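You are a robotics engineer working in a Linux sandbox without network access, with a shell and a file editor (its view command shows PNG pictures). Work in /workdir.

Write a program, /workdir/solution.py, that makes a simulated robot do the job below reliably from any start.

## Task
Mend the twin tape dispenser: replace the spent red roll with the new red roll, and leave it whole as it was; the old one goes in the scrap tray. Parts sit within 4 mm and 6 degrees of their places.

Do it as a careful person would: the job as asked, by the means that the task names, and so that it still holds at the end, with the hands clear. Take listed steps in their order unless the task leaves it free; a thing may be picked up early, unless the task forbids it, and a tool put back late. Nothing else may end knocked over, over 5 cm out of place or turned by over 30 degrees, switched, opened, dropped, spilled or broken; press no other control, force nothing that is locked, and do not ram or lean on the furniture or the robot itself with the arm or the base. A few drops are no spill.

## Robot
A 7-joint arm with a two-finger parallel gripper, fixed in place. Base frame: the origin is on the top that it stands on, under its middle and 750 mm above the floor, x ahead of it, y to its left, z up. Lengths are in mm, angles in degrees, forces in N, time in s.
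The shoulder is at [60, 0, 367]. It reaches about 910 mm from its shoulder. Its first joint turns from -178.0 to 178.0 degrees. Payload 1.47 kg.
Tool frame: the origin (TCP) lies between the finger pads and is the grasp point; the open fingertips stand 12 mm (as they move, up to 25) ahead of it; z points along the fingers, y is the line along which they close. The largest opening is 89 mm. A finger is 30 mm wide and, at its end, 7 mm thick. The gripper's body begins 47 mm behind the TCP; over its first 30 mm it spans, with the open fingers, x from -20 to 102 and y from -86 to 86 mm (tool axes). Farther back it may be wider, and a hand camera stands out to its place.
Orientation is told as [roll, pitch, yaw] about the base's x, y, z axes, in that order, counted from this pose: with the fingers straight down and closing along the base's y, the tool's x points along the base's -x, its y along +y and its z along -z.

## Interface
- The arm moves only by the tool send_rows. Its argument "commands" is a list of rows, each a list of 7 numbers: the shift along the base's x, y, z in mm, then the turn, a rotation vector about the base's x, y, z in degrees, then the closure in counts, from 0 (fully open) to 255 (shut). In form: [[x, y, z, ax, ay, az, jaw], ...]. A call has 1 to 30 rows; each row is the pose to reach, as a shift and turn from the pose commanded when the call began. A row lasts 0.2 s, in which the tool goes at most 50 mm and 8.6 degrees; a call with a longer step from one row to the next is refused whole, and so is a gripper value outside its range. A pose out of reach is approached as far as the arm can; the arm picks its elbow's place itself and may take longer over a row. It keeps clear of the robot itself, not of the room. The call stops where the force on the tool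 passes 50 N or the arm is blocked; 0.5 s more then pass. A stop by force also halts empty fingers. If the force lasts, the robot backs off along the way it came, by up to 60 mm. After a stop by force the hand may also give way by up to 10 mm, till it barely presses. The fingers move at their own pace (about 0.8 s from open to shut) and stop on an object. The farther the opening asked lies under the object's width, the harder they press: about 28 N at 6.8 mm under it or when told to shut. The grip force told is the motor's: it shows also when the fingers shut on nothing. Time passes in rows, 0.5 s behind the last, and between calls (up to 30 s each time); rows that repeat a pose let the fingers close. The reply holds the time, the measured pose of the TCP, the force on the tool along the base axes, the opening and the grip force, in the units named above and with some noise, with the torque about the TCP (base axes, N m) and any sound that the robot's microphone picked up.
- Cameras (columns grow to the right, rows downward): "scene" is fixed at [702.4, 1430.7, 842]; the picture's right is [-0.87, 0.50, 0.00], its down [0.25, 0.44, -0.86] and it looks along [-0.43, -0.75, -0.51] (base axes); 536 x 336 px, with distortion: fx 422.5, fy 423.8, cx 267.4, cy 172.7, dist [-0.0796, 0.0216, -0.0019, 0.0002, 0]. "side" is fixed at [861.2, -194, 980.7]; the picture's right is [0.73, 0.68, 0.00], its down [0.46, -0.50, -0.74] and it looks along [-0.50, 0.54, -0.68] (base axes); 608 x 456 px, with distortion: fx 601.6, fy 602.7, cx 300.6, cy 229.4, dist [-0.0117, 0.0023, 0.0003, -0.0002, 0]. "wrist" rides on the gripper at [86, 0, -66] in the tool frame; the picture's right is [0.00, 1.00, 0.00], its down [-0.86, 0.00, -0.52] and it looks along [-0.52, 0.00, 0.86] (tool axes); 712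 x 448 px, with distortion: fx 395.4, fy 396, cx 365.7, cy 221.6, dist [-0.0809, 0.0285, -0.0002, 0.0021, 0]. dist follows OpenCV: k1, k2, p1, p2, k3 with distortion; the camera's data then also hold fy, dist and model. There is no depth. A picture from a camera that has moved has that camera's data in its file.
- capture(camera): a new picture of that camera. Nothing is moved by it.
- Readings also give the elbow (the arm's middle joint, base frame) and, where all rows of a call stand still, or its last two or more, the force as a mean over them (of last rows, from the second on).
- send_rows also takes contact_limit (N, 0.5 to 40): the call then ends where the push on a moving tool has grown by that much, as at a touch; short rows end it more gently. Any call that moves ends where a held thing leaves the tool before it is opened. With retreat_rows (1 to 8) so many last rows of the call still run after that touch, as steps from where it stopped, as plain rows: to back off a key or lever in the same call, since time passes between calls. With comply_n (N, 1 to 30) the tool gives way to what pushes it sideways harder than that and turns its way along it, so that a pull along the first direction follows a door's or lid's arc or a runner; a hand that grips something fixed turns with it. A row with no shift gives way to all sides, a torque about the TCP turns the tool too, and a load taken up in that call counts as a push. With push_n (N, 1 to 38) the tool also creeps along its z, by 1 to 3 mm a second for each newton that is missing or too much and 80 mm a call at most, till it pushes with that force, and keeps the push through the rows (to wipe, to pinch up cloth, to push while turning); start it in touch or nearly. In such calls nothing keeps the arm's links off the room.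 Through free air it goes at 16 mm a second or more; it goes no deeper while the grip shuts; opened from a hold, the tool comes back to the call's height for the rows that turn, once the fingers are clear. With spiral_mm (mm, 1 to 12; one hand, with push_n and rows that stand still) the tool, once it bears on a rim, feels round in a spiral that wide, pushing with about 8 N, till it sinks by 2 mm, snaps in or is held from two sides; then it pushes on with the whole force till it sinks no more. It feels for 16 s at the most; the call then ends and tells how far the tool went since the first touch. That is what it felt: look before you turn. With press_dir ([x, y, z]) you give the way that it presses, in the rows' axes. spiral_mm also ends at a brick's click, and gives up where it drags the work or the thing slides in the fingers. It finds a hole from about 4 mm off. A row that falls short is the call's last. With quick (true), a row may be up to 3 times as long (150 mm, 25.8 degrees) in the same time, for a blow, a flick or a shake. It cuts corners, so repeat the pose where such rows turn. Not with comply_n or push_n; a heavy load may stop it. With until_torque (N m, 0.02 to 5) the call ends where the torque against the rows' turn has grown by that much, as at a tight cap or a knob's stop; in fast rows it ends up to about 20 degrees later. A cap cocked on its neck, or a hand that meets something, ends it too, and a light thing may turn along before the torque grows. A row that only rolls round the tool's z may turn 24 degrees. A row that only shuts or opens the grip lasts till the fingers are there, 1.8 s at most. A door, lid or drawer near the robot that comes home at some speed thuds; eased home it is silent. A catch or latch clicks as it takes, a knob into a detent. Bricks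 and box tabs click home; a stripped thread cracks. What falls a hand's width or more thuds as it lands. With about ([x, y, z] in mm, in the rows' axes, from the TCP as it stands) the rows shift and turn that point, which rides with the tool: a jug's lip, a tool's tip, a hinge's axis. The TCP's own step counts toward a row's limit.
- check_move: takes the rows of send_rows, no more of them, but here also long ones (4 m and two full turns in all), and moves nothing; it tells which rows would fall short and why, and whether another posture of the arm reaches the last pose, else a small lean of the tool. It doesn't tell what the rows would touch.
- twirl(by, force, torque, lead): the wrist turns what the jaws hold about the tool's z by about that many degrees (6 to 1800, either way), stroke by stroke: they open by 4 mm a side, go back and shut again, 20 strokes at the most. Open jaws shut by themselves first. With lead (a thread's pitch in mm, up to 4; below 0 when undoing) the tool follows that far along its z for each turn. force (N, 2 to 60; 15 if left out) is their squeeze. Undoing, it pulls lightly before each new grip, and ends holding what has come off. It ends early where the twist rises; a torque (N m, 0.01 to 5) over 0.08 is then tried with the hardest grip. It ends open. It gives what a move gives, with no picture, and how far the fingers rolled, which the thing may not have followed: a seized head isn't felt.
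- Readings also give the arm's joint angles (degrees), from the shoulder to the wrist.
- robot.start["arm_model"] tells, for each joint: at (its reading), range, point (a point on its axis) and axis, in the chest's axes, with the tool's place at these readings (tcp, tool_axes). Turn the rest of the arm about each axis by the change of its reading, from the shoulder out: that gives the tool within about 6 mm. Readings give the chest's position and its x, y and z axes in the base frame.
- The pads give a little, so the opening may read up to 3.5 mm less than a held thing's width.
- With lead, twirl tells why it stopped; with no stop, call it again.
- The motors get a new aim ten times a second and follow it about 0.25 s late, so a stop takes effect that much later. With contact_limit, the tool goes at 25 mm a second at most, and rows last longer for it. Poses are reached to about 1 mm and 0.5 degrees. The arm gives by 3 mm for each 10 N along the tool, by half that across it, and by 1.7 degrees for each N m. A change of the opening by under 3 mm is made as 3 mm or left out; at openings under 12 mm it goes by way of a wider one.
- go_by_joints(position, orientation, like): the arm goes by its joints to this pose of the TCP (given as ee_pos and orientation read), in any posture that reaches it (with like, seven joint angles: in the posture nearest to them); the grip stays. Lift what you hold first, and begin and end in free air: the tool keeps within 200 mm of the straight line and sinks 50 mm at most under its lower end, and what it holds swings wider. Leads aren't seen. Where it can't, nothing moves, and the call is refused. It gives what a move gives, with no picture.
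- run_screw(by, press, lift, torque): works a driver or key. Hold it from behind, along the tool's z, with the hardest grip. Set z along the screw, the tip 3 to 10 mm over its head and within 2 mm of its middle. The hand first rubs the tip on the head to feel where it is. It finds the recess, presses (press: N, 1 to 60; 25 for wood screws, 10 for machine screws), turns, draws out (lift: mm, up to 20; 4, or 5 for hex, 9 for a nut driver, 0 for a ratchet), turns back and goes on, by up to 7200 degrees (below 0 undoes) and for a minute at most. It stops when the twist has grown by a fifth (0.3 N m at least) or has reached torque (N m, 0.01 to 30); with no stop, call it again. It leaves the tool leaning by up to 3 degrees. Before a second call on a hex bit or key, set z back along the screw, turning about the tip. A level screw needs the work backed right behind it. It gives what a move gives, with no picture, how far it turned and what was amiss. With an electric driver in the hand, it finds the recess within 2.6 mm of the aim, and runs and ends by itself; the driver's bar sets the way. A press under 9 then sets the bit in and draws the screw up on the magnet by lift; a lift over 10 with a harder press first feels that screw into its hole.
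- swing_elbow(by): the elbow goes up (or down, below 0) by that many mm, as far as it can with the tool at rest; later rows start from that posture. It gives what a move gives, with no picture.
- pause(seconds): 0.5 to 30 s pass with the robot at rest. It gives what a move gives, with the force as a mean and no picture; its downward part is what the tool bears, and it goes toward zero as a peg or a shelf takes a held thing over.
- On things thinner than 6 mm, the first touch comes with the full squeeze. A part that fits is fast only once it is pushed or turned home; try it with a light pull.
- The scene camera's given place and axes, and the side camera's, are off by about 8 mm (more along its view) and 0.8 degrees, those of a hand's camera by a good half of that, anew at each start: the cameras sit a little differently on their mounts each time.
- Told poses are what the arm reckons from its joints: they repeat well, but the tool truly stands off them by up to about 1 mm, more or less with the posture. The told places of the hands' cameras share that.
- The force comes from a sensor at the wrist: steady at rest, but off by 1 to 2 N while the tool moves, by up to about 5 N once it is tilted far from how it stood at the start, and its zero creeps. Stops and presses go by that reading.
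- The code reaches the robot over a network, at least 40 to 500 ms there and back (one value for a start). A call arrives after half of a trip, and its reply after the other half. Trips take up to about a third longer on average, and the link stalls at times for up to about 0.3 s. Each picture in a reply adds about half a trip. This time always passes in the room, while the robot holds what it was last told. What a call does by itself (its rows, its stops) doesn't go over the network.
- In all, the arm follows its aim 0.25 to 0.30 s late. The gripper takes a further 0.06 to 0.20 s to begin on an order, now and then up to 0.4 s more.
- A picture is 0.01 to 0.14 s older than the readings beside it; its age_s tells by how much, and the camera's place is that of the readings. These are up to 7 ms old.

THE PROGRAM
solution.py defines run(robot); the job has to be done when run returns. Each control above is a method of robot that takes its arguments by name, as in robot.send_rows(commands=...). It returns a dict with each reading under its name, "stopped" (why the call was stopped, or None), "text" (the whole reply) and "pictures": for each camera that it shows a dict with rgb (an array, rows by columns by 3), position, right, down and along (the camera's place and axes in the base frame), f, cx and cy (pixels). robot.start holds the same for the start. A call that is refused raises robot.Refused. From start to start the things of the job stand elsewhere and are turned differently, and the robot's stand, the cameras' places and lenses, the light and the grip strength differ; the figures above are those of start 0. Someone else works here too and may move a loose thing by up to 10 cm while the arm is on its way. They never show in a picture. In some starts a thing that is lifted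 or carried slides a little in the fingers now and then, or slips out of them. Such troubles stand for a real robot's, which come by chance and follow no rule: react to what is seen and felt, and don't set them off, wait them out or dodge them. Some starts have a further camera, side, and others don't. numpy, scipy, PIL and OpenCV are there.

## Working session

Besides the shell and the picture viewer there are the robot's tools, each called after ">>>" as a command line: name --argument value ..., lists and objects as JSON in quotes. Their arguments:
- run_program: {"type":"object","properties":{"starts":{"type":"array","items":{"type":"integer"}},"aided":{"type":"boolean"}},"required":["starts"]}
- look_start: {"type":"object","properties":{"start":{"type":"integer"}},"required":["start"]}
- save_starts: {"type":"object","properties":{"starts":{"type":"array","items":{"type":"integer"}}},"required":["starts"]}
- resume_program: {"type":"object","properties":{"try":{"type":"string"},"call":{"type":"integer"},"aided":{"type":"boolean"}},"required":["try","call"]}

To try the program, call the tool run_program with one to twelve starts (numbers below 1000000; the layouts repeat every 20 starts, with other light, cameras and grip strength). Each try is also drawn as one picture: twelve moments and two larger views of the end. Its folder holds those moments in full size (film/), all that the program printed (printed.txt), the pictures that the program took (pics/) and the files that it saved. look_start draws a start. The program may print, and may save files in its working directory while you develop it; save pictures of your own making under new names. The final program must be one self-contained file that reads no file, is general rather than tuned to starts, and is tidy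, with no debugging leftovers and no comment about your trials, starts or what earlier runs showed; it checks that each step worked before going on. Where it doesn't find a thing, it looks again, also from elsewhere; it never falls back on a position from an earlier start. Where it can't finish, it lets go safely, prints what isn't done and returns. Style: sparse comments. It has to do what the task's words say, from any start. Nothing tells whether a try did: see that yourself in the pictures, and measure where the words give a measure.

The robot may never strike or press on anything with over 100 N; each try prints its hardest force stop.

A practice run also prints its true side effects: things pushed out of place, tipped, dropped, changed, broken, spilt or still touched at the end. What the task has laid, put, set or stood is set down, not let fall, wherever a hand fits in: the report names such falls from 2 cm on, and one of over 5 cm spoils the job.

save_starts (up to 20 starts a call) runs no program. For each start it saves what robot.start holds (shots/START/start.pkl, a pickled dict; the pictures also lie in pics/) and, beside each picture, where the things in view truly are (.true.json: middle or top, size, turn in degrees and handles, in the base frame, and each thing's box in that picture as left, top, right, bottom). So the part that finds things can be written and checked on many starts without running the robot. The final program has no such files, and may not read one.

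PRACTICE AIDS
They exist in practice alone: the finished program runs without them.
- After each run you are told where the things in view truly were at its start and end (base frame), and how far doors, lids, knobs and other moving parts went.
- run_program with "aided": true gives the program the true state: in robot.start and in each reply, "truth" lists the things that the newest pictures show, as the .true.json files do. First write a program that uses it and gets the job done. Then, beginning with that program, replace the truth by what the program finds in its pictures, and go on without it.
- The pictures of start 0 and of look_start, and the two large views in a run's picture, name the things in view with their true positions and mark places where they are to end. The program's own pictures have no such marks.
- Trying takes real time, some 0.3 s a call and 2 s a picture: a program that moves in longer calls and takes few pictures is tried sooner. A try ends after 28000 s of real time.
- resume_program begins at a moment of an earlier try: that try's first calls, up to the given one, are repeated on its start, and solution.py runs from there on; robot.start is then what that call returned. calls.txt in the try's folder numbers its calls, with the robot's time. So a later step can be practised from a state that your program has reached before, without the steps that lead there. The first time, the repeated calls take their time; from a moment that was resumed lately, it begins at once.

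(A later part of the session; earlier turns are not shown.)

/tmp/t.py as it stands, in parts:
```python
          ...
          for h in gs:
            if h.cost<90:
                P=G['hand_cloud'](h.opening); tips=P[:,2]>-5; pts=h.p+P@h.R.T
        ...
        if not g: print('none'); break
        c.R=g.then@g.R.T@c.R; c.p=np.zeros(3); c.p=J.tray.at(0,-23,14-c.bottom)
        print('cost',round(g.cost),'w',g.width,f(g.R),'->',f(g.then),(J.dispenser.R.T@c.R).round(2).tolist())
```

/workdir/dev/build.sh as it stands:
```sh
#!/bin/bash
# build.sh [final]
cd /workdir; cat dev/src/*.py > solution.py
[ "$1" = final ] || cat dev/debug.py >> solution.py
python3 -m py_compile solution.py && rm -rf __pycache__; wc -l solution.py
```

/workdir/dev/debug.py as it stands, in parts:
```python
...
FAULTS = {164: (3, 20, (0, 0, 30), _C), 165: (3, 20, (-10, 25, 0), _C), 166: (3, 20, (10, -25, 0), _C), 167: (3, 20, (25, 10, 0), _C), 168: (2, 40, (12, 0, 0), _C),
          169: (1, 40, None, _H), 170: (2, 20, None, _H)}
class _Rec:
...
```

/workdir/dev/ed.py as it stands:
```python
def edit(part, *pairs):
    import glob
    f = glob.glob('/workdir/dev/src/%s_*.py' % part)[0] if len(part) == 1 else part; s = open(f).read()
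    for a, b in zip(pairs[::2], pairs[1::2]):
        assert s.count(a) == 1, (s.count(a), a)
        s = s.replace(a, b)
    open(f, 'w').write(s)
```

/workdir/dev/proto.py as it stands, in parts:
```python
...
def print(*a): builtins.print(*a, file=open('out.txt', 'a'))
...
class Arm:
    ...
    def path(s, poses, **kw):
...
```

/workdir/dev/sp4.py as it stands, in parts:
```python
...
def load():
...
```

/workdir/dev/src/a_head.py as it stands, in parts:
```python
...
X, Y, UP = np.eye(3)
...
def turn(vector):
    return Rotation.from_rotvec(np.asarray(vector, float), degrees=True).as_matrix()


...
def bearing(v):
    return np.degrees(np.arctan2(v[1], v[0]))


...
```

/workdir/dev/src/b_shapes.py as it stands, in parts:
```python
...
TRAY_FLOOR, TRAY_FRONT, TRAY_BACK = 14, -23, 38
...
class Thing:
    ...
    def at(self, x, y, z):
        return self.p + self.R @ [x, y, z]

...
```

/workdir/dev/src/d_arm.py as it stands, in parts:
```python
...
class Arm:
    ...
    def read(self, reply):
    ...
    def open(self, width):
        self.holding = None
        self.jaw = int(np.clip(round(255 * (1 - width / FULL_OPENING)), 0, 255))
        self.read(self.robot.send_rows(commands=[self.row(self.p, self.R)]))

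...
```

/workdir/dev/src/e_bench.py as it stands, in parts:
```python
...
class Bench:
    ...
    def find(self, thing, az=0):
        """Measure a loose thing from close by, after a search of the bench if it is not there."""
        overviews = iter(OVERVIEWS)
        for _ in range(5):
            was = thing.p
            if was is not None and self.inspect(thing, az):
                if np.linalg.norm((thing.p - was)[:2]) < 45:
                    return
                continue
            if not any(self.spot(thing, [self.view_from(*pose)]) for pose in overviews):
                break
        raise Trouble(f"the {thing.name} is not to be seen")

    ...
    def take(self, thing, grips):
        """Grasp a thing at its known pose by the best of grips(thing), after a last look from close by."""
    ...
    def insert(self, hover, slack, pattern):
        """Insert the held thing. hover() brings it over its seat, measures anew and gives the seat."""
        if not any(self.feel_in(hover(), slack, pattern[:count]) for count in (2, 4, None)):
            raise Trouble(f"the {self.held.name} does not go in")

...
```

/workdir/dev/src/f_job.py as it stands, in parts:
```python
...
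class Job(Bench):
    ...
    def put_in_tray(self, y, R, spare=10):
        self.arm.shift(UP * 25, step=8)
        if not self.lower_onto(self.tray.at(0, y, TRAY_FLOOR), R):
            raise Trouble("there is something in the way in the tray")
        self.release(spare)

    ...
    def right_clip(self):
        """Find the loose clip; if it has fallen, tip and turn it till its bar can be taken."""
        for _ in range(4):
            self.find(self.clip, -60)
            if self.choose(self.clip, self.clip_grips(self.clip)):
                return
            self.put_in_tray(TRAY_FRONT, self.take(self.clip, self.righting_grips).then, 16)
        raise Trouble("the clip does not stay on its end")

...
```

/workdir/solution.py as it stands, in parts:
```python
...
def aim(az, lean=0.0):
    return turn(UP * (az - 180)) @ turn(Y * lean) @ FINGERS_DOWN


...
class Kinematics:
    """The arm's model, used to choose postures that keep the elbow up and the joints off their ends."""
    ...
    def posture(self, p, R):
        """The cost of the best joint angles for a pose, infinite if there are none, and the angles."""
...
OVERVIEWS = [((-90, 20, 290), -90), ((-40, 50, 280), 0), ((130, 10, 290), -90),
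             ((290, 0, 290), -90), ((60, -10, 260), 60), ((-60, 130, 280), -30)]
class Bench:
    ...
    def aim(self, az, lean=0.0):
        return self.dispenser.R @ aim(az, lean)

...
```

```bash
cd /workdir && cat > /tmp/e.py <<'E'
import sys; sys.path.insert(0,'/workdir/dev')
from ed import edit
edit('f','turn(UP * (65 - bearing(end.R[:, 0])))','turn(UP * (90 - bearing(end.R[:, 0])))',
'[(50, turn(UP * angle) @ standing)','[(100, turn(UP * angle) @ standing)','(100, lying)','(200, lying)',
'self.tray.at(0, TRAY_FRONT, TRAY_FLOOR - rest.bottom)','self.tray.at(0, TRAY_MIDDLE, TRAY_FLOOR - rest.bottom)',
'self.put_in_tray(TRAY_FRONT, self.take(self.clip','self.put_in_tray(TRAY_MIDDLE, self.take(self.clip')
edit('b','TRAY_FLOOR, TRAY_FRONT, TRAY_BACK = 14, -23, 38\n','TRAY_FLOOR, TRAY_FRONT, TRAY_MIDDLE, TRAY_BACK = 14, -23, -12, 38\n')
E
python3 /tmp/e.py && dev/build.sh && sed -i 's/h.cost<90/h.cost<(300 if run[-1]=="7" and k==0 else 190)/; s/J.tray.at(0,-23/J.tray.at(0,-12/' /tmp/t.py && python3 /tmp/t.py v
```

```text
1555 solution.py
stop: end 101
040_start165 [249.4 -82.5  17.2] [[-1.0, 0.08, 0.0], [0.08, 1.0, 0.0], [-0.0, 0.0, -1.0]]
32 3.3
     106 18 (175, -30) (65, 60) (-0.1, 'tray') (-0.7, 'tray') 0
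     12 18 (-5, 60) (65, -30) (-0.9, 'ground') (-1.0, 'tray') 80
     112 18 (-5, 60) (-115, -30) (-0.9, 'ground') (-1.0, 'tray') 80
     112 18 (-5, 60) (-25, -30) (-0.9, 'ground') (-1.0, 'tray') 80
     106 18 (-5, -30) (65, 60) (2.0, 'ground') (20.5, 'ground') inf
     12 18 (175, 60) (65, -30) (1.8, 'ground') (19.1, 'ground') inf
     112 18 (175, 60) (-115, -30) (1.8, 'ground') (19.1, 'ground') inf
     112 18 (175, 60) (-25, -30) (1.8, 'ground') (19.1, 'ground') inf
cost 205 w 18 (-5, 0) -> (90, 0) [[-0.01, -1.0, -0.0], [-1.0, 0.01, -0.0], [0.0, 0.0, -1.0]]
32 1.3
     106 18 (-90, -30) (65, 60) (2.0, 'tray') (8.9, 'tray') 0
     12 18 (90, 60) (65, -30) (1.8, 'tray') (0.1, 'tray') 0
     112 18 (90, 60) (-115, -30) (1.8, 'tray') (0.1, 'tray') 0
     112 18 (90, 60) (-25, -30) (1.8, 'tray') (0.1, 'tray') 0
     106 18 (90, -30) (65, 60) (2.0, 'tray') (8.9, 'tray') 0
     12 18 (-90, 60) (65, -30) (1.8, 'tray') (-69.4, 'leaflet') 0
     112 18 (-90, 60) (-115, -30) (1.8, 'tray') (-69.4, 'leaflet') 0
     112 18 (-90, 60) (-25, -30) (1.8, 'tray') (-69.4, 'leaflet') 0
cost 122 w 18 (90, -30) -> (65, 60) [[0.0, -0.9, 0.43], [0.0, 0.43, 0.9], [-1.0, -0.0, 0.0]]
75 2.8
cost 0 w 18 (65, 0) -> (-115, 0) [[-0.0, 0.9, -0.43], [-0.0, -0.43, -0.9], [-1.0, -0.0, 0.0]]
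done
stop: end 102
040_start167 [252.1 -60.4  17.2] [[-0.99, 0.11, 0.0], [0.11, 0.99, 0.0], [-0.0, 0.0, -1.0]]
32 1.0
     205 49 (-96, 0) (179, 0) (-0.9, 'tray') (1.9, 'tray') 0
     221 49 (-96, 30) (179, 30) (-3.9, 'ground') (-0.8, 'tray') 0
     106 18 (174, -30) (64, 60) (-0.4, 'ground') (-1.0, 'tray') 17.40451933400368
     206 18 (174, -30) (89, -30) (-0.4, 'ground') (-1.0, 'tray') 17.40451933400368
     200 18 (174, 0) (89, 0) (-2.5, 'ground') (-4.3, 'hood') 20
     206 18 (174, 30) (89, 30) (2.0, 'ground') (-4.3, 'hood') inf
     212 18 (174, 60) (89, 60) (1.8, 'ground') (-3.1, 'hood') inf
     200 49 (84, 0) (-1, 0) (-0.9, 'tray') (1.9, 'tray') 0
     229 49 (84, 30) (-1, 30) (-3.9, 'ground') (4.1, 'tray') 0
     206 18 (-6, -30) (-91, -30) (2.0, 'ground') (-4.3, 'hood') inf
     200 18 (-6, 0) (-91, 0) (-2.5, 'ground') (-4.3, 'hood') 0
     206 18 (-6, 30) (-91, 30) (-0.4, 'ground') (-1.0, 'tray') 17.522554967367
     12 18 (-6, 60) (64, -30) (-0.9, 'ground') (-1.2, 'tray') 80
     112 18 (-6, 60) (-116, -30) (-0.9, 'ground') (-1.2, 'tray') 80
     112 18 (-6, 60) (-26, -30) (-0.9, 'ground') (-1.2, 'tray') 80
     205 49 (84, 0) (179, 0) (-0.9, 'tray') (1.9, 'tray') 0
     221 49 (84, 30) (179, 30) (-3.9, 'ground') (4.1, 'tray') 0
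     106 18 (-6, -30) (64, 60) (2.0, 'ground') (-1.2, 'hood') inf
     206 18 (-6, -30) (89, -30) (2.0, 'ground') (-1.2, 'hood') inf
     200 18 (-6, 0) (89, 0) (7.3, 'ground') (-2.9, 'hood') 0
     206 18 (-6, 30) (89, 30) (2.0, 'ground') (-4.2, 'hood') 10
     212 18 (-6, 60) (89, 60) (1.8, 'ground') (-4.2, 'hood') 80
     200 49 (-96, 0) (-1, 0) (-0.9, 'tray') (1.9, 'tray') 0
     229 49 (-96, 30) (-1, 30) (-3.9, 'ground') (-0.8, 'tray') 0
     206 18 (174, -30) (-91, -30) (2.0, 'ground') (-4.2, 'hood') 10
     200 18 (174, 0) (-91, 0) (7.3, 'ground') (-2.9, 'hood') 24.454076620450905
     206 18 (174, 30) (-91, 30) (2.0, 'ground') (-1.2, 'hood') inf
     12 18 (174, 60) (64, -30) (1.8, 'ground') (0.6, 'hood') inf
     112 18 (174, 60) (-116, -30) (1.8, 'ground') (0.6, 'hood') inf
     112 18 (174, 60) (-26, -30) (1.8, 'ground') (0.6, 'hood') inf
cost 294 w 49 (84, 0) -> (-1, 0) [[0.01, 1.0, -0.0], [1.0, -0.01, -0.0], [-0.0, -0.0, -1.0]]
32 1.1
     106 18 (89, -30) (64, 60) (2.0, 'tray') (8.9, 'tray') 0
     12 18 (-91, 60) (64, -30) (1.8, 'tray') (-68.5, 'leaflet') 0
     112 18 (-91, 60) (-116, -30) (1.8, 'tray') (-68.5, 'leaflet') 0
     112 18 (-91, 60) (-26, -30) (1.8, 'tray') (-68.5, 'leaflet') 0
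     106 18 (-91, -30) (64, 60) (2.0, 'tray') (8.9, 'tray') 0
     12 18 (89, 60) (64, -30) (1.8, 'tray') (0.1, 'tray') 0
     112 18 (89, 60) (-116, -30) (1.8, 'tray') (0.1, 'tray') 0
     112 18 (89, 60) (-26, -30) (1.8, 'tray') (0.1, 'tray') 0
cost 122 w 18 (89, -30) -> (64, 60) [[-0.0, 0.9, 0.43], [-0.0, -0.43, 0.9], [1.0, -0.0, 0.0]]
74 2.6
cost 0 w 18 (64, 0) -> (-116, 0) [[0.0, -0.9, -0.43], [0.0, 0.43, -0.9], [1.0, -0.0, 0.0]]
done
stop: end 76
040_start168 [-149.2   15.7   18.9] [[0.99, -0.0, 0.12], [0.12, 0.0, -0.99], [0.0, 1.0, 0.0]]
29 1.5
     117 33 (7, -30) (64, 60) (2.7, 'ground') (-13.4, 'dispenser') 0
     112 33 (-173, 60) (-116, -30) (2.2, 'ground') (-13.8, 'dispenser') 45
     112 33 (-173, 60) (-26, -30) (2.2, 'ground') (-13.8, 'dispenser') 45
     112 33 (-173, 60) (64, -30) (2.2, 'ground') (-13.8, 'dispenser') 45
     12 33 (7, 60) (-26, -30) (2.2, 'ground') (-69.6, 'stand') 30.984935285437132
     112 33 (7, 60) (64, -30) (2.2, 'ground') (-69.6, 'stand') 30.984935285437132
     112 33 (7, 60) (-116, -30) (2.2, 'ground') (-69.6, 'stand') 30.984935285437132
     117 33 (-173, -30) (64, 60) (2.7, 'ground') (-68.2, 'stand') 206.35177965278245
cost 237 w 33 (-173, 30) -> (-91, 30) [[0.01, 0.0, 1.0], [1.0, 0.0, -0.01], [-0.0, 1.0, -0.0]]
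29 1.3
     117 33 (89, -30) (64, 60) (2.7, 'tray') (8.7, 'tray') 0
     112 33 (-91, 60) (-116, -30) (2.2, 'tray') (-71.0, 'leaflet') 5.164563227473991
     112 33 (-91, 60) (-26, -30) (2.2, 'tray') (-71.0, 'leaflet') 5.164563227473991
     112 33 (-91, 60) (64, -30) (2.2, 'tray') (-71.0, 'leaflet') 5.164563227473991
     12 33 (89, 60) (-26, -30) (2.2, 'tray') (-1.0, 'tray') 5.3331473743837705
     112 33 (89, 60) (64, -30) (2.2, 'tray') (-1.0, 'tray') 5.3331473743837705
     112 33 (89, 60) (-116, -30) (2.2, 'tray') (-1.0, 'tray') 5.3331473743837705
     117 33 (-91, -30) (64, 60) (2.7, 'tray') (8.7, 'tray') 0
cost 133 w 33 (89, -30) -> (64, 60) [[-0.0, -0.43, 0.9], [0.0, -0.9, -0.43], [1.0, 0.0, 0.0]]
73 1.9
cost 0 w 18 (-26, 0) -> (-116, 0) [[0.0, -0.9, -0.43], [0.0, 0.43, -0.9], [1.0, 0.0, 0.0]]
done
```

```bash
cd /workdir && python3 - <<'E'
import sys; sys.path.insert(0,'/workdir/dev')
from ed import edit
edit('f','''        for _ in range(4):
            self.find(self.clip, -60)''','''        for _ in range(5):
            self.find(self.clip, -60)''')
s=open('/workdir/dev/debug.py').read()
s=s.replace("169: (1, 40, None, _H), 170: (2, 20, None, _H)}","169: (1, 40, None, _H), 170: (2, 20, None, _H), 171: (3, 20, (35, 0, 0), _C), 172: (2, 40, None, _C), 173: (3, 20, (0, -35, 0), _C)}")
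open('/workdir/dev/debug.py','w').write(s)
E
dev/build.sh
```

```text
1555 solution.py
```

>>> run_program --starts '[165,167,168,169,171,172,173]' --aided true

```text
start 165: the program ran to its end; ended at 308 s after 203 calls; force stops 0; side effects: none; picture: runs/041_start165/film.png
truly, at the start (base frame, mm): ribbed spool middle [180.0, 391.0, 54.0], turned 64.0 degrees; ribbed spool middle [180.0, 329.0, 54.0], turned 67.0 degrees; green roll middle [180.0, 391.0, 54.0], turned 64.0 degrees; spool clip middle [180.0, 391.0, 74.0], turned 90.0 degrees; red roll middle [260.0, 212.0, 20.0], turned -135.0 degrees; spool clip middle [180.0, 329.0, 74.0], turned 90.0 degrees; dust hood middle [179.0, 360.0, 77.0], turned 90.0 degrees; spent red roll middle [180.0, 329.0, 54.0], turned 67.0 degrees; scrap tray top [190.0, 522.0, 14.0], turned 90.0 degrees; twin tape dispenser middle [200.0, 360.0, 37.0], turned 90.0 degrees; tape work board middle [180.0, 380.0, 5.0], turned 90.0 degrees; scrap tray middle [190.0, 522.0, 24.0], turned 90.0 degrees; tape dispenser leaflet middle [-52.0, 637.0, 133.0], turned 90.0 degrees; full tape roll middle [-67.0, 343.0, 6.0], turned 90.0 degrees; tape dispenser middle [16.0, 174.0, 22.0], turned 91.0 degrees
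truly, at the end (base frame, mm): ribbed spool middle [180.0, 391.0, 54.0], turned 178.0 degrees; ribbed spool middle [180.0, 329.0, 54.0], turned 179.0 degrees; green roll middle [180.0, 391.0, 54.0], turned 178.0 degrees; spool clip middle [180.0, 391.0, 74.0], turned 90.0 degrees; red roll middle [260.0, 212.0, 20.0], turned -135.0 degrees; spool clip middle [180.0, 329.0, 74.0], turned 90.0 degrees; dust hood middle [138.0, 635.0, 35.0], turned -180.0 degrees; spent red roll middle [180.0, 329.0, 54.0], turned 179.0 degrees; scrap tray top [190.0, 522.0, 14.0], turned 90.0 degrees; twin tape dispenser middle [200.0, 360.0, 37.0], turned 90.0 degrees; tape work board middle [180.0, 380.0, 5.0], turned 90.0 degrees; scrap tray middle [190.0, 522.0, 24.0], turned 90.0 degrees; tape dispenser middle [16.0, 174.0, 22.0], turned 91.0 degrees; full tape roll middle [-67.0, 343.0, 6.0], turned 90.0 degrees; tape dispenser leaflet middle [-52.0, 637.0, 133.0], turned 90.0 degrees
truly, parts that move: top pedestal drawer slides from 0 (shut) to 405 (open) mm: 0 at the start, 0 to 0 on the way, 0 at the end; cable hatch flap turns from 0 (shut) to 100 (open) degrees: 37 at the start, 37 to 37 on the way, 37 at the end
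refit_clip: the part slipped out of the fingers
refit_clip: the clip has moved
The new red roll is in, clip and hood are back on, and the spent roll is in the tray.

start 167: the program ran to its end; ended at 257 s after 143 calls; force stops 0; side effects: none; picture: runs/041_start167/film.png
truly, at the start (base frame, mm): ribbed spool middle [180.0, 391.0, 54.0], turned 64.0 degrees; ribbed spool middle [180.0, 329.0, 54.0], turned 67.0 degrees; green roll middle [180.0, 391.0, 54.0], turned 64.0 degrees; spool clip middle [180.0, 391.0, 74.0], turned 90.0 degrees; red roll middle [260.0, 216.0, 20.0], turned 72.0 degrees; spool clip middle [180.0, 329.0, 74.0], turned 90.0 degrees; dust hood middle [179.0, 360.0, 77.0], turned 90.0 degrees; spent red roll middle [180.0, 329.0, 54.0], turned 67.0 degrees; scrap tray top [190.0, 522.0, 14.0], turned 90.0 degrees; tape dispenser leaflet middle [-87.0, 620.0, 133.0], turned 89.0 degrees; scrap tray middle [190.0, 522.0, 24.0], turned 90.0 degrees; twin tape dispenser middle [200.0, 360.0, 37.0], turned 90.0 degrees; tape work board middle [180.0, 380.0, 5.0], turned 90.0 degrees; full tape roll middle [-67.0, 343.0, 6.0], turned 90.0 degrees; cable hatch flap middle [-297.0, 550.0, 27.0], turned to 37.0 degrees (shut 0.0, open 100.0)
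truly, at the end (base frame, mm): ribbed spool middle [180.0, 391.0, 54.0], turned 176.0 degrees; ribbed spool middle [180.0, 329.0, 54.0], turned 177.0 degrees; green roll middle [180.0, 391.0, 54.0], turned 176.0 degrees; spool clip middle [179.0, 391.0, 74.0], turned 90.0 degrees; red roll middle [260.0, 216.0, 20.0], turned 72.0 degrees; spool clip middle [180.0, 329.0, 74.0], turned 90.0 degrees; dust hood middle [137.0, 635.0, 35.0], turned -180.0 degrees; spent red roll middle [180.0, 329.0, 54.0], turned 177.0 degrees; scrap tray top [190.0, 522.0, 14.0], turned 90.0 degrees; twin tape dispenser middle [200.0, 360.0, 37.0], turned 90.0 degrees; tape work board middle [180.0, 380.0, 5.0], turned 90.0 degrees; scrap tray middle [190.0, 522.0, 24.0], turned 90.0 degrees; tape dispenser middle [16.0, 174.0, 22.0], turned 91.0 degrees; full tape roll middle [-67.0, 343.0, 6.0], turned 90.0 degrees; tape dispenser leaflet middle [-87.0, 620.0, 133.0], turned 89.0 degrees
truly, parts that move: cable hatch flap turns from 0 (shut) to 100 (open) degrees: 37 at the start, 37 to 37 on the way, 37 at the end; top pedestal drawer slides from 0 (shut) to 405 (open) mm: 0 at the start, 0 to 0 on the way, 0 at the end
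refit_clip: the part slipped out of the fingers
The new red roll is in, clip and hood are back on, and the spent roll is in the tray.

start 168: the program ran to its end; ended at 177 s after 138 calls; force stops 0; side effects: none; picture: runs/041_start168/film.png
truly, at the start (base frame, mm): ribbed spool middle [391.0, 20.0, 54.0], turned -25.0 degrees; green roll middle [391.0, 20.0, 54.0], turned -25.0 degrees; spool clip middle [391.0, 20.0, 74.0], turned 0.0 degrees; red roll middle [263.0, 123.0, 17.0], turned 114.0 degrees; spool clip middle [329.0, 20.0, 74.0], turned 0.0 degrees; dust hood middle [360.0, 21.0, 77.0], turned 0.0 degrees; spent red roll middle [329.0, 20.0, 54.0], turned -24.0 degrees; scrap tray top [522.0, 10.0, 14.0], turned 0.0 degrees; full tape end middle [322.0, 275.0, 6.0], turned 152.0 degrees; full tape roll middle [343.0, 267.0, 6.0], turned 0.0 degrees; cable hatch flap middle [550.0, 497.0, 27.0], turned to 37.0 degrees (shut 0.0, open 100.0); adapter lead middle [438.0, 473.0, -36.0]; tape spool middle [174.0, 198.0, 33.0], turned 28.0 degrees; nearly used-up tape roll middle [171.0, 198.0, 33.0], turned 16.0 degrees; tape dispenser middle [174.0, 184.0, 22.0], turned 1.0 degrees
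truly, at the end (base frame, mm): ribbed spool middle [391.0, 20.0, 54.0], turned 89.0 degrees; ribbed spool middle [328.0, 20.0, 54.0], turned -90.0 degrees; green roll middle [391.0, 20.0, 54.0], turned 89.0 degrees; spool clip middle [391.0, 20.0, 74.0], turned 0.0 degrees; red roll middle [263.0, 123.0, 17.0], turned 114.0 degrees; spool clip middle [335.0, 30.0, 69.0], turned -77.0 degrees; dust hood middle [636.0, 62.0, 35.0], turned 90.0 degrees; spent red roll middle [328.0, 20.0, 54.0], turned -90.0 degrees; scrap tray top [522.0, 10.0, 14.0], turned 0.0 degrees; twin tape dispenser middle [360.0, 0.0, 37.0], turned 0.0 degrees; tape work board middle [380.0, 20.0, 5.0], turned 0.0 degrees; tape spool middle [174.0, 198.0, 33.0], turned 28.0 degrees; nearly used-up tape roll middle [171.0, 198.0, 33.0], turned 16.0 degrees; scrap tray middle [522.0, 10.0, 24.0], turned 0.0 degrees; tape dispenser middle [174.0, 184.0, 22.0], turned 1.0 degrees; full tape roll middle [343.0, 267.0, 6.0], turned 0.0 degrees
truly, parts that move: cable hatch flap turns from 0 (shut) to 100 (open) degrees: 37 at the start, 37 to 37 on the way, 37 at the end; top pedestal drawer slides from 0 (shut) to 405 (open) mm: 0 at the start, 0 to 0 on the way, 0 at the end
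park_clip: the part slipped out of the fingers
park_clip: a pose is out of reach
park_clip: a pose is out of reach
park_clip: a pose is out of reach
park_clip: a pose is out of reach
park_clip: a pose is out of reach
Stopped, since a pose is out of reach. Not done: take off the clip; take the spent roll off its spool; click the new roll onto the spool; seat the new roll; put the clip back; leave the spent roll in the tray; put the hood back; bring the hand clear.

start 169: the program ran to its end; ended at 194 s after 106 calls; force stops 0; side effects: none; picture: runs/041_start169/film.png
truly, at the start (base frame, mm): ribbed spool middle [180.0, 391.0, 54.0], turned 64.0 degrees; ribbed spool middle [180.0, 329.0, 54.0], turned 67.0 degrees; green roll middle [180.0, 391.0, 54.0], turned 64.0 degrees; spool clip middle [180.0, 391.0, 74.0], turned 90.0 degrees; red roll middle [267.0, 223.0, 20.0], turned 152.0 degrees; spool clip middle [180.0, 329.0, 74.0], turned 90.0 degrees; dust hood middle [179.0, 360.0, 77.0], turned 90.0 degrees; spent red roll middle [180.0, 329.0, 54.0], turned 67.0 degrees; scrap tray top [190.0, 522.0, 14.0], turned 90.0 degrees; twin tape dispenser middle [200.0, 360.0, 37.0], turned 90.0 degrees; tape work board middle [180.0, 380.0, 5.0], turned 90.0 degrees; scrap tray middle [190.0, 522.0, 24.0], turned 90.0 degrees
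truly, at the end (base frame, mm): ribbed spool middle [178.0, 389.0, 54.0], turned 180.0 degrees; ribbed spool middle [179.0, 327.0, 54.0], turned 180.0 degrees; green roll middle [178.0, 389.0, 54.0], turned 180.0 degrees; spool clip middle [178.0, 389.0, 74.0], turned 91.0 degrees; red roll middle [267.0, 223.0, 20.0], turned 152.0 degrees; spool clip middle [179.0, 327.0, 74.0], turned 91.0 degrees; dust hood middle [178.0, 358.0, 77.0], turned 91.0 degrees; spent red roll middle [179.0, 327.0, 54.0], turned 180.0 degrees; scrap tray top [190.0, 522.0, 14.0], turned 90.0 degrees; twin tape dispenser middle [199.0, 358.0, 37.0], turned 91.0 degrees; tape work board middle [180.0, 380.0, 5.0], turned 90.0 degrees; scrap tray middle [190.0, 522.0, 24.0], turned 90.0 degrees; tape dispenser middle [16.0, 174.0, 22.0], turned 91.0 degrees; full tape roll middle [-67.0, 343.0, 6.0], turned 90.0 degrees; tape dispenser leaflet middle [-102.0, 641.0, 133.0], turned 94.0 degrees
truly, parts that move: top pedestal drawer slides from 0 (shut) to 405 (open) mm: 0 at the start, 0 to 0 on the way, 0 at the end
park_hood: the part slipped out of the fingers
The new red roll is in, clip and hood are back on, and the spent roll is in the tray.

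start 171: the program ran to its end; ended at 237 s after 120 calls; force stops 0; side effects: none; picture: runs/041_start171/film.png
truly, at the start (base frame, mm): ribbed spool middle [230.0, 441.0, 54.0], turned 63.0 degrees; ribbed spool middle [230.0, 379.0, 54.0], turned 66.0 degrees; green roll middle [230.0, 441.0, 54.0], turned 63.0 degrees; spool clip middle [230.0, 441.0, 74.0], turned 90.0 degrees; red roll middle [260.0, 284.0, 20.0], turned 103.0 degrees; spool clip middle [230.0, 379.0, 74.0], turned 90.0 degrees; dust hood middle [229.0, 410.0, 77.0], turned 90.0 degrees; spent red roll middle [230.0, 379.0, 54.0], turned 66.0 degrees; scrap tray top [240.0, 572.0, 14.0], turned 90.0 degrees; twin tape dispenser middle [250.0, 410.0, 37.0], turned 90.0 degrees; tape work board middle [230.0, 430.0, 5.0], turned 90.0 degrees
truly, at the end (base frame, mm): ribbed spool middle [229.0, 440.0, 54.0], turned 174.0 degrees; ribbed spool middle [230.0, 378.0, 54.0], turned 177.0 degrees; green roll middle [229.0, 440.0, 54.0], turned 174.0 degrees; spool clip middle [229.0, 440.0, 74.0], turned 90.0 degrees; red roll middle [260.0, 284.0, 20.0], turned 103.0 degrees; spool clip middle [280.0, 677.0, 17.0], turned -117.0 degrees; dust hood middle [188.0, 686.0, 35.0], turned 180.0 degrees; spent red roll middle [230.0, 378.0, 54.0], turned 177.0 degrees; scrap tray top [240.0, 572.0, 14.0], turned 90.0 degrees; scrap tray middle [240.0, 572.0, 24.0], turned 90.0 degrees; tape dispenser leaflet middle [-49.0, 669.0, 133.0], turned 86.0 degrees; tape work board middle [230.0, 430.0, 5.0], turned 90.0 degrees; twin tape dispenser middle [250.0, 410.0, 37.0], turned 90.0 degrees; blue cleaning cloth middle [213.0, 696.0, -147.0], its own corners [[356.0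, 570.0, -147.0], [342.0, 829.0, -147.0], [79.0, 818.0, -147.0], [94.0, 559.0, -146.0]], 100% lying open; full tape roll middle [-17.0, 393.0, 6.0], turned 90.0 degrees; top pedestal drawer middle [185.0, 695.0, -246.0], slid to 0.0 (shut 0.0, open 405.0)
truly, parts that move: top pedestal drawer slides from 0 (shut) to 405 (open) mm: 0 at the start, 0 to 0 on the way, 0 at the end
refit_clip: the part slipped out of the fingers
refit_clip: there is no room to take the clip
refit_clip: there is no room to take the clip
refit_clip: there is no room to take the clip
refit_clip: there is no room to take the clip
refit_clip: there is no room to take the clip
Stopped, since there is no room to take the clip. Not done: put the clip back; leave the spent roll in the tray; put the hood back; bring the hand clear.

start 172: the program ran to its end; ended at 193 s after 129 calls; force stops 0; side effects: none; picture: runs/041_start172/film.png
truly, at the start (base frame, mm): ribbed spool middle [230.0, 441.0, 54.0], turned 67.0 degrees; ribbed spool middle [230.0, 379.0, 54.0], turned 68.0 degrees; green roll middle [230.0, 441.0, 54.0], turned 67.0 degrees; spool clip middle [230.0, 441.0, 74.0], turned 90.0 degrees; red roll middle [267.0, 220.0, 16.0], turned 86.0 degrees; spool clip middle [230.0, 379.0, 74.0], turned 90.0 degrees; dust hood middle [229.0, 410.0, 77.0], turned 90.0 degrees; spent red roll middle [230.0, 379.0, 54.0], turned 68.0 degrees; scrap tray top [240.0, 572.0, 14.0], turned 90.0 degrees; twin tape dispenser middle [250.0, 410.0, 37.0], turned 90.0 degrees; tape work board middle [230.0, 430.0, 5.0], turned 90.0 degrees; tape dispenser middle [66.0, 224.0, 22.0], turned 91.0 degrees; scrap tray middle [240.0, 572.0, 24.0], turned 90.0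 degrees; full tape roll middle [-17.0, 393.0, 6.0], turned 90.0 degrees
truly, at the end (base frame, mm): ribbed spool middle [228.0, 439.0, 54.0], turned 180.0 degrees; ribbed spool middle [229.0, 376.0, 54.0], turned -179.0 degrees; green roll middle [228.0, 439.0, 54.0], turned 180.0 degrees; spool clip middle [228.0, 439.0, 74.0], turned 91.0 degrees; red roll middle [267.0, 219.0, 16.0], turned 86.0 degrees; spool clip middle [229.0, 377.0, 74.0], turned 91.0 degrees; dust hood middle [187.0, 684.0, 35.0], turned -180.0 degrees; spent red roll middle [229.0, 376.0, 54.0], turned -179.0 degrees; scrap tray top [240.0, 572.0, 14.0], turned 90.0 degrees; twin tape dispenser middle [249.0, 408.0, 37.0], turned 91.0 degrees; tape work board middle [230.0, 430.0, 5.0], turned 90.0 degrees; scrap tray middle [240.0, 572.0, 24.0], turned 90.0 degrees; tape spool middle [52.0, 224.0, 33.0], turned 118.0 degrees; nearly used-up tape roll middle [52.0, 221.0, 33.0], turned 106.0 degrees; tape dispenser middle [66.0, 224.0, 22.0], turned 91.0 degrees; full tape roll middle [-17.0, 393.0, 6.0], turned 90.0 degrees
truly, parts that move: top pedestal drawer slides from 0 (shut) to 405 (open) mm: 0 at the start, 0 to 0 on the way, 0 at the end; cable hatch flap turns from 0 (shut) to 100 (open) degrees: 37 at the start, 37 to 37 on the way, 37 at the end
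park_clip: the part slipped out of the fingers
The new red roll is in, clip and hood are back on, and the spent roll is in the tray.

start 173: the program ran to its end; ended at 333 s after 188 calls; force stops 0; side effects: none; picture: runs/041_start173/film.png
truly, at the start (base frame, mm): green roll middle [230.0, 391.0, 54.0], turned 67.0 degrees; spool clip middle [230.0, 391.0, 74.0], turned 90.0 degrees; red roll middle [215.0, 168.0, 16.0], turned -87.0 degrees; spool clip middle [230.0, 329.0, 74.0], turned 90.0 degrees; dust hood middle [229.0, 360.0, 77.0], turned 90.0 degrees; spent red roll middle [230.0, 329.0, 54.0], turned 67.0 degrees; scrap tray top [240.0, 522.0, 14.0], turned 90.0 degrees; twin tape dispenser middle [250.0, 360.0, 37.0], turned 90.0 degrees
truly, at the end (base frame, mm): ribbed spool middle [229.0, 389.0, 54.0], turned 175.0 degrees; ribbed spool middle [229.0, 327.0, 54.0], turned 178.0 degrees; green roll middle [229.0, 389.0, 54.0], turned 175.0 degrees; spool clip middle [229.0, 390.0, 74.0], turned 91.0 degrees; red roll middle [215.0, 168.0, 16.0], turned -87.0 degrees; spool clip middle [229.0, 328.0, 74.0], turned -89.0 degrees; dust hood middle [187.0, 635.0, 35.0], turned -180.0 degrees; spent red roll middle [229.0, 327.0, 54.0], turned 178.0 degrees; scrap tray top [240.0, 522.0, 14.0], turned 90.0 degrees; twin tape dispenser middle [249.0, 359.0, 37.0], turned 91.0 degrees; tape work board middle [230.0, 380.0, 5.0], turned 90.0 degrees; scrap tray middle [240.0, 522.0, 24.0], turned 90.0 degrees; tape dispenser middle [66.0, 174.0, 22.0], turned 91.0 degrees; full tape roll middle [-17.0, 343.0, 6.0], turned 90.0 degrees; tape dispenser leaflet middle [-24.0, 596.0, 133.0], turned 87.0 degrees
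truly, parts that move: top pedestal drawer slides from 0 (shut) to 405 (open) mm: 0 at the start, 0 to 0 on the way, 0 at the end; cable hatch flap turns from 0 (shut) to 100 (open) degrees: 37 at the start, 37 to 37 on the way, 37 at the end; middle pedestal drawer slides from 0 (shut) to 405 (open) mm: 0 at the start, 0 to 0 on the way, 0 at the end
refit_clip: the part slipped out of the fingers
The new red roll is in, clip and hood are back on, and the spent roll is in the tray.
```

```bash
cd /workdir && for s in 165 168 171; do echo == $s; sed -n '/INJECTED/,$p' runs/041_start$s/out.txt | cut -c1-190 | grep -v check_dispenser | head -42; done
```

```text
== 165
!! INJECTED DROP 85 clip 30.599999999999994
!! TROUBLE 88 124.0 the part slipped out of the fingers ['refit_clip', 'shift', 'move', 'read', 'halt']
   96 134.3 spot True 0.97/2 clip at [223.4 -94.1  17.2] rise -90
   100 139.9 spot True 0.93/2 clip at [223.7 -93.9  17.2] rise -90
   100 139.9 choose False
   101 139.9 choose az -6 lean 0 then (90, 0, 18)
!! TROUBLE 104 147.1 the clip has moved ['refit_clip', 'right_clip', 'take']
   109 152.4 spot True 0.93/2 clip at [170.  -97.9  17.2] rise -90
   113 157.4 spot True 0.94/2 clip at [170.  -97.7  17.2] rise -90
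   113 157.4 choose False
   114 157.4 choose az 85 lean 0 then (0, 0, 49)
   121 172.6 take [-0.3  0.  12.5] clip at [169.7 -97.9  17.2] rise -90 w 49.2 [0.95]
   126 179.6 check_hold [-1.3  0.  13. ] clip at [161.7  -3.2  65.7] rise -89 err [-0.2  0.5  0.7] tilt 180 [0.95, 0.95, 0.98]
   128 185.5 feel True short [-0.2  0.2 12.1] f [0.1 0.  0.4]
   134 192.5 spot True 0.98/2 clip at [163.2  -2.7  31.2] rise -90 err [ 0.3 -0.   0.2] tilt 180
   134 192.5 choose False
   135 192.5 choose az 90 lean -30 then (65, 60, 18)
   141 205.3 take [-15.9   0.   26.2] clip at [163.   -2.7  31.2] rise -90 err [0.1 0.  0.2] tilt 180 w 18.0 [0.8]
   148 214.2 check_hold [-16.   -0.   26.8] clip at [162.6  -2.7  73.5] rise -0 err [-0.3 -0.   0.5] tilt 90 [0.99, 0.8, 0.8]
   150 220.2 feel True short [ 1.4  0.7 12.1] f [-0.3  0.5  1.4]
   158 230.8 spot True 0.92/2 clip at [162.2  -4.   38.5] rise -0 err [ 0.3 -0.3 -0.5] tilt 90
   158 230.8 choose False
   159 230.8 choose az 65 lean 0 then (-115, 0, 18)
   165 245.5 take [-3.9 -0.  36.4] clip at [162.2  -4.3  38.5] rise -0 err [ 0.3 -0.6 -0.5] tilt 90 w 18.0 [1.0]
   169 252.3 check_hold [-4.7  0.1 37.3] clip at [162.9  -2.6  72.8] rise 1 err [ 1.   1.1 -0.2] tilt 90 [0.42, 0.48, 0.52]
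   171 258.4 feel True short [ 0.9  0.4 11.1] f [0.2 0.  0.4]
   177 264.6 spot True 0.94/2 clip at [162.7  -4.3  38.5] rise 0 err [-0.1  1.4 -0.5] tilt 90
   178 264.6 choose az 65 lean 60 then None
   179 264.6 choose az 65 lean 60 then None
   187 279.6 take [-2.1  0.  36.7] clip at [162.7  -4.1  38.5] rise 0 err [-0.1  1.6 -0.5] tilt 90 w 18.0 [0.97]
   193 288.6 check_hold [-1.8  0.  36.1] clip at [-30.5  20.4 122.3] rise 90 err [ 0.4  0.1 -0.7] tilt 1 [0.55, 0.47, 0.29]
   195 296.0 feel True short [0.5 0.2 4. ] f [ 0.4 -0.7  1.2]
       199 301.9 ['heard: snap'] [-2.1, -3.5, 14.9]
   200 302.8 press True clip at [-31.1  19.6  73.9] rise 90
STEP_BACK 202 305.3
cpu 27.857721491
== 168
!! INJECTED DROP 58 clip 53.80000000000001
!! TROUBLE 61 88.2 the part slipped out of the fingers ['park_clip', 'park', 'lower_onto', 'travel', 'move', 'read', 'halt']
   67 96.3 spot True 0.89/2 clip at [-25.   28.1  70. ] rise 43 err [-0.1 -1.1  1. ] tilt 47
   68 96.3 choose az -56 lean 7 then None
   72 100.9 spot True 0.86/2 clip at [-25.3  28.6  69. ] rise 44 err [-0.3 -0.5  0. ] tilt 47
   73 100.9 choose az -57 lean 6 then None
       78 109.3 ["out of reach, approached as far as the arm can: row 2 (row 2: the arm would meet the robot's body; short by 6.0 mm and 0.0 degrees"] [-0.3, 0.1, -0.3]
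!! TROUBLE 78 109.3 a pose is out of reach ['park_clip', 'unseat', 'take', 'travel', 'move', 'halt']
   82 113.4 spot True 0.87/2 clip at [-25.2  28.5  69. ] rise 43 err [-0.2 -0.6 -0. ] tilt 47
   83 113.4 choose az -56 lean 7 then None
   87 117.7 spot True 0.87/2 clip at [-25.3  28.5  69. ] rise 44 err [-0.3 -0.7 -0. ] tilt 47
   88 117.7 choose az -57 lean 6 then None
       93 125.9 ["out of reach, approached as far as the arm can: row 2 (row 2: the arm would meet the robot's body; short by 5.0 mm and 0.0 degrees"] [0.1, 0.5, 0.0]
!! TROUBLE 93 125.9 a pose is out of reach ['park_clip', 'unseat', 'take', 'travel', 'move', 'halt']
   97 130.0 spot True 0.87/2 clip at [-25.5  28.8  68.6] rise 43 err [-0.6 -0.3 -0.4] tilt 47
   98 130.0 choose az -56 lean 7 then None
   102 134.3 spot True 0.87/2 clip at [-25.6  28.5  68.6] rise 44 err [-0.7 -0.6 -0.4] tilt 47
   103 134.3 choose az -57 lean 6 then None
       108 142.8 ["out of reach, approached as far as the arm can: row 2 (row 2: the arm would meet the robot's body; short by 7.0 mm and 0.0 degrees"] [0.0, 0.3, -0.1]
!! TROUBLE 108 142.8 a pose is out of reach ['park_clip', 'unseat', 'take', 'travel', 'move', 'halt']
   112 147.0 spot True 0.88/2 clip at [-25.5  28.9  68.3] rise 43 err [-0.6 -0.3 -0.7] tilt 47
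   113 147.0 choose az -56 lean 7 then None
   117 151.5 spot True 0.88/2 clip at [-25.1  28.6  69.4] rise 44 err [-0.2 -0.5  0.4] tilt 47
   118 151.5 choose az -56 lean 7 then None
       123 159.9 ["out of reach, approached as far as the arm can: row 2 (row 2: the arm would meet the robot's body; short by 6.0 mm and 0.0 degrees"] [0.1, 0.2, 0.1]
!! TROUBLE 123 159.9 a pose is out of reach ['park_clip', 'unseat', 'take', 'travel', 'move', 'halt']
   127 164.0 spot True 0.89/2 clip at [-25.5  28.7  68.8] rise 43 err [-0.5 -0.5 -0.2] tilt 47
   128 164.0 choose az -56 lean 7 then None
   132 168.4 spot True 0.87/2 clip at [-25.   28.5  69.4] rise 44 err [-0.1 -0.6  0.4] tilt 47
   133 168.4 choose az -57 lean 6 then None
       138 176.7 ["out of reach, approached as far as the arm can: row 2 (row 2: the arm would meet the robot's body; short by 5.0 mm and 0.0 degrees"] [-0.1, 0.2, 0.0]
!! TROUBLE 138 176.7 a pose is out of reach ['park_clip', 'unseat', 'take', 'travel', 'move', 'halt']
RECOVER 138 176.7
cpu 12.543139764000001
== 171
!! INJECTED DROP 83 clip 30.299999999999997
!! TROUBLE 86 156.4 the part slipped out of the fingers ['refit_clip', 'shift', 'move', 'read', 'halt']
   94 174.2 spot True 0.97/2 clip at [267.2 -31.8  17.2] rise -90 err [ 0.1 -0.4  0.2] tilt 180
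   94 174.2 choose False
   94 174.2 choose False
   95 174.2 drag_clear False
!! TROUBLE 95 174.2 there is no room to take the clip ['refit_clip', 'right_clip', 'take']
   100 189.0 spot True 0.96/2 clip at [267.3 -32.4  17.2] rise -90 err [ 0.2 -1.   0.2] tilt 180
   100 189.0 choose False
   100 189.0 choose False
   101 189.0 drag_clear False
!! TROUBLE 101 189.0 there is no room to take the clip ['refit_clip', 'right_clip', 'take']
   106 202.1 spot True 0.95/2 clip at [267.2 -32.2  17.2] rise -90 err [ 0.1 -0.8  0.2] tilt 180
   106 202.1 choose False
   106 202.1 choose False
   107 202.1 drag_clear False
!! TROUBLE 107 202.1 there is no room to take the clip ['refit_clip', 'right_clip', 'take']
   112 215.5 spot True 0.97/2 clip at [267.2 -32.3  17.2] rise -90 err [ 0.1 -0.8  0.2] tilt 180
   112 215.5 choose False
   112 215.5 choose False
   113 215.5 drag_clear False
!! TROUBLE 113 215.5 there is no room to take the clip ['refit_clip', 'right_clip', 'take']
   118 228.0 spot True 0.95/2 clip at [267.  -32.2  17.2] rise -90 err [-0.  -0.8  0.2] tilt 180
   118 228.0 choose False
   118 228.0 choose False
   119 228.0 drag_clear False
!! TROUBLE 119 228.0 there is no room to take the clip ['refit_clip', 'right_clip', 'take']
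RECOVER 119 228.0
cpu 42.989927167
```

```bash
cd /workdir && ls shots | tr '\n' ' '; cat > /tmp/t.py <<'E'
import sys,pickle,json,glob,numpy as np
G={'REPLAY':True,'__name__':'s'}; exec(open('/workdir/solution.py').read(),G); globals().update({k:v for k,v in G.items() if k[0]!='_'})
S=pickle.load(open('/workdir/shots/0/start.pkl','rb')); K=Kinematics(S)
L=[(150,360,90),(200,360,90),(250,360,90),(150,410,90),(200,410,90),(250,410,90),(410,-250,0),(410,-50,0),(360,0,0)]
def c(l,place,az,lean=0):
    R=turn(UP*l[2]); return K.posture(np.r_[l[:2],0]+R@place,R@aim(az,lean))[0]
for name,poses in (('over',OVERVIEWS),('hood',[((x,62,z),0,lean) for x in (275,300,375) for z,lean in ((80,0),(150,0),(80,30),(150,30))])):
    for p in poses: print(name,p,[round(min(c(l,*p),999)) for l in L])
E
python3 /tmp/t.py
```

```text
0 1 10 11 12 13 14 15 16 17 18 19 2 3 4 5 6 7 8 9 over ((-90, 20, 290), -90) [0, 0, 0, 0, 0, 0, 0, 0, 0]
over ((-40, 50, 280), 0) [0, 0, 0, 0, 0, 0, 0, 0, 0]
over ((130, 10, 290), -90) [0, 0, 0, 0, 0, 0, 0, 0, 0]
over ((290, 0, 290), -90) [0, 0, 0, 999, 999, 999, 0, 0, 0]
over ((60, -10, 260), 60) [0, 0, 0, 0, 0, 0, 0, 0, 0]
over ((-60, 130, 280), -30) [0, 0, 0, 0, 0, 0, 0, 0, 0]
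hood ((275, 62, 80), 0, 0) [0, 0, 0, 0, 0, 0, 0, 0, 0]
hood ((275, 62, 150), 0, 0) [0, 0, 0, 0, 0, 0, 0, 0, 0]
hood ((275, 62, 80), 0, 30) [20, 10, 10, 10, 10, 0, 0, 20, 37]
hood ((275, 62, 150), 0, 30) [20, 10, 0, 0, 0, 0, 0, 20, 20]
hood ((300, 62, 80), 0, 0) [0, 0, 0, 0, 0, 0, 0, 0, 0]
hood ((300, 62, 150), 0, 0) [0, 0, 0, 0, 0, 0, 0, 0, 0]
hood ((300, 62, 80), 0, 30) [20, 10, 10, 10, 0, 0, 0, 20, 22]
hood ((300, 62, 150), 0, 30) [10, 0, 0, 0, 0, 0, 0, 10, 20]
hood ((375, 62, 80), 0, 0) [999, 999, 999, 999, 999, 999, 999, 999, 0]
hood ((375, 62, 150), 0, 0) [999, 999, 999, 999, 999, 999, 999, 999, 0]
hood ((375, 62, 80), 0, 30) [0, 0, 0, 0, 0, 0, 0, 0, 10]
hood ((375, 62, 150), 0, 30) [0, 0, 0, 0, 0, 0, 0, 0, 0]
```

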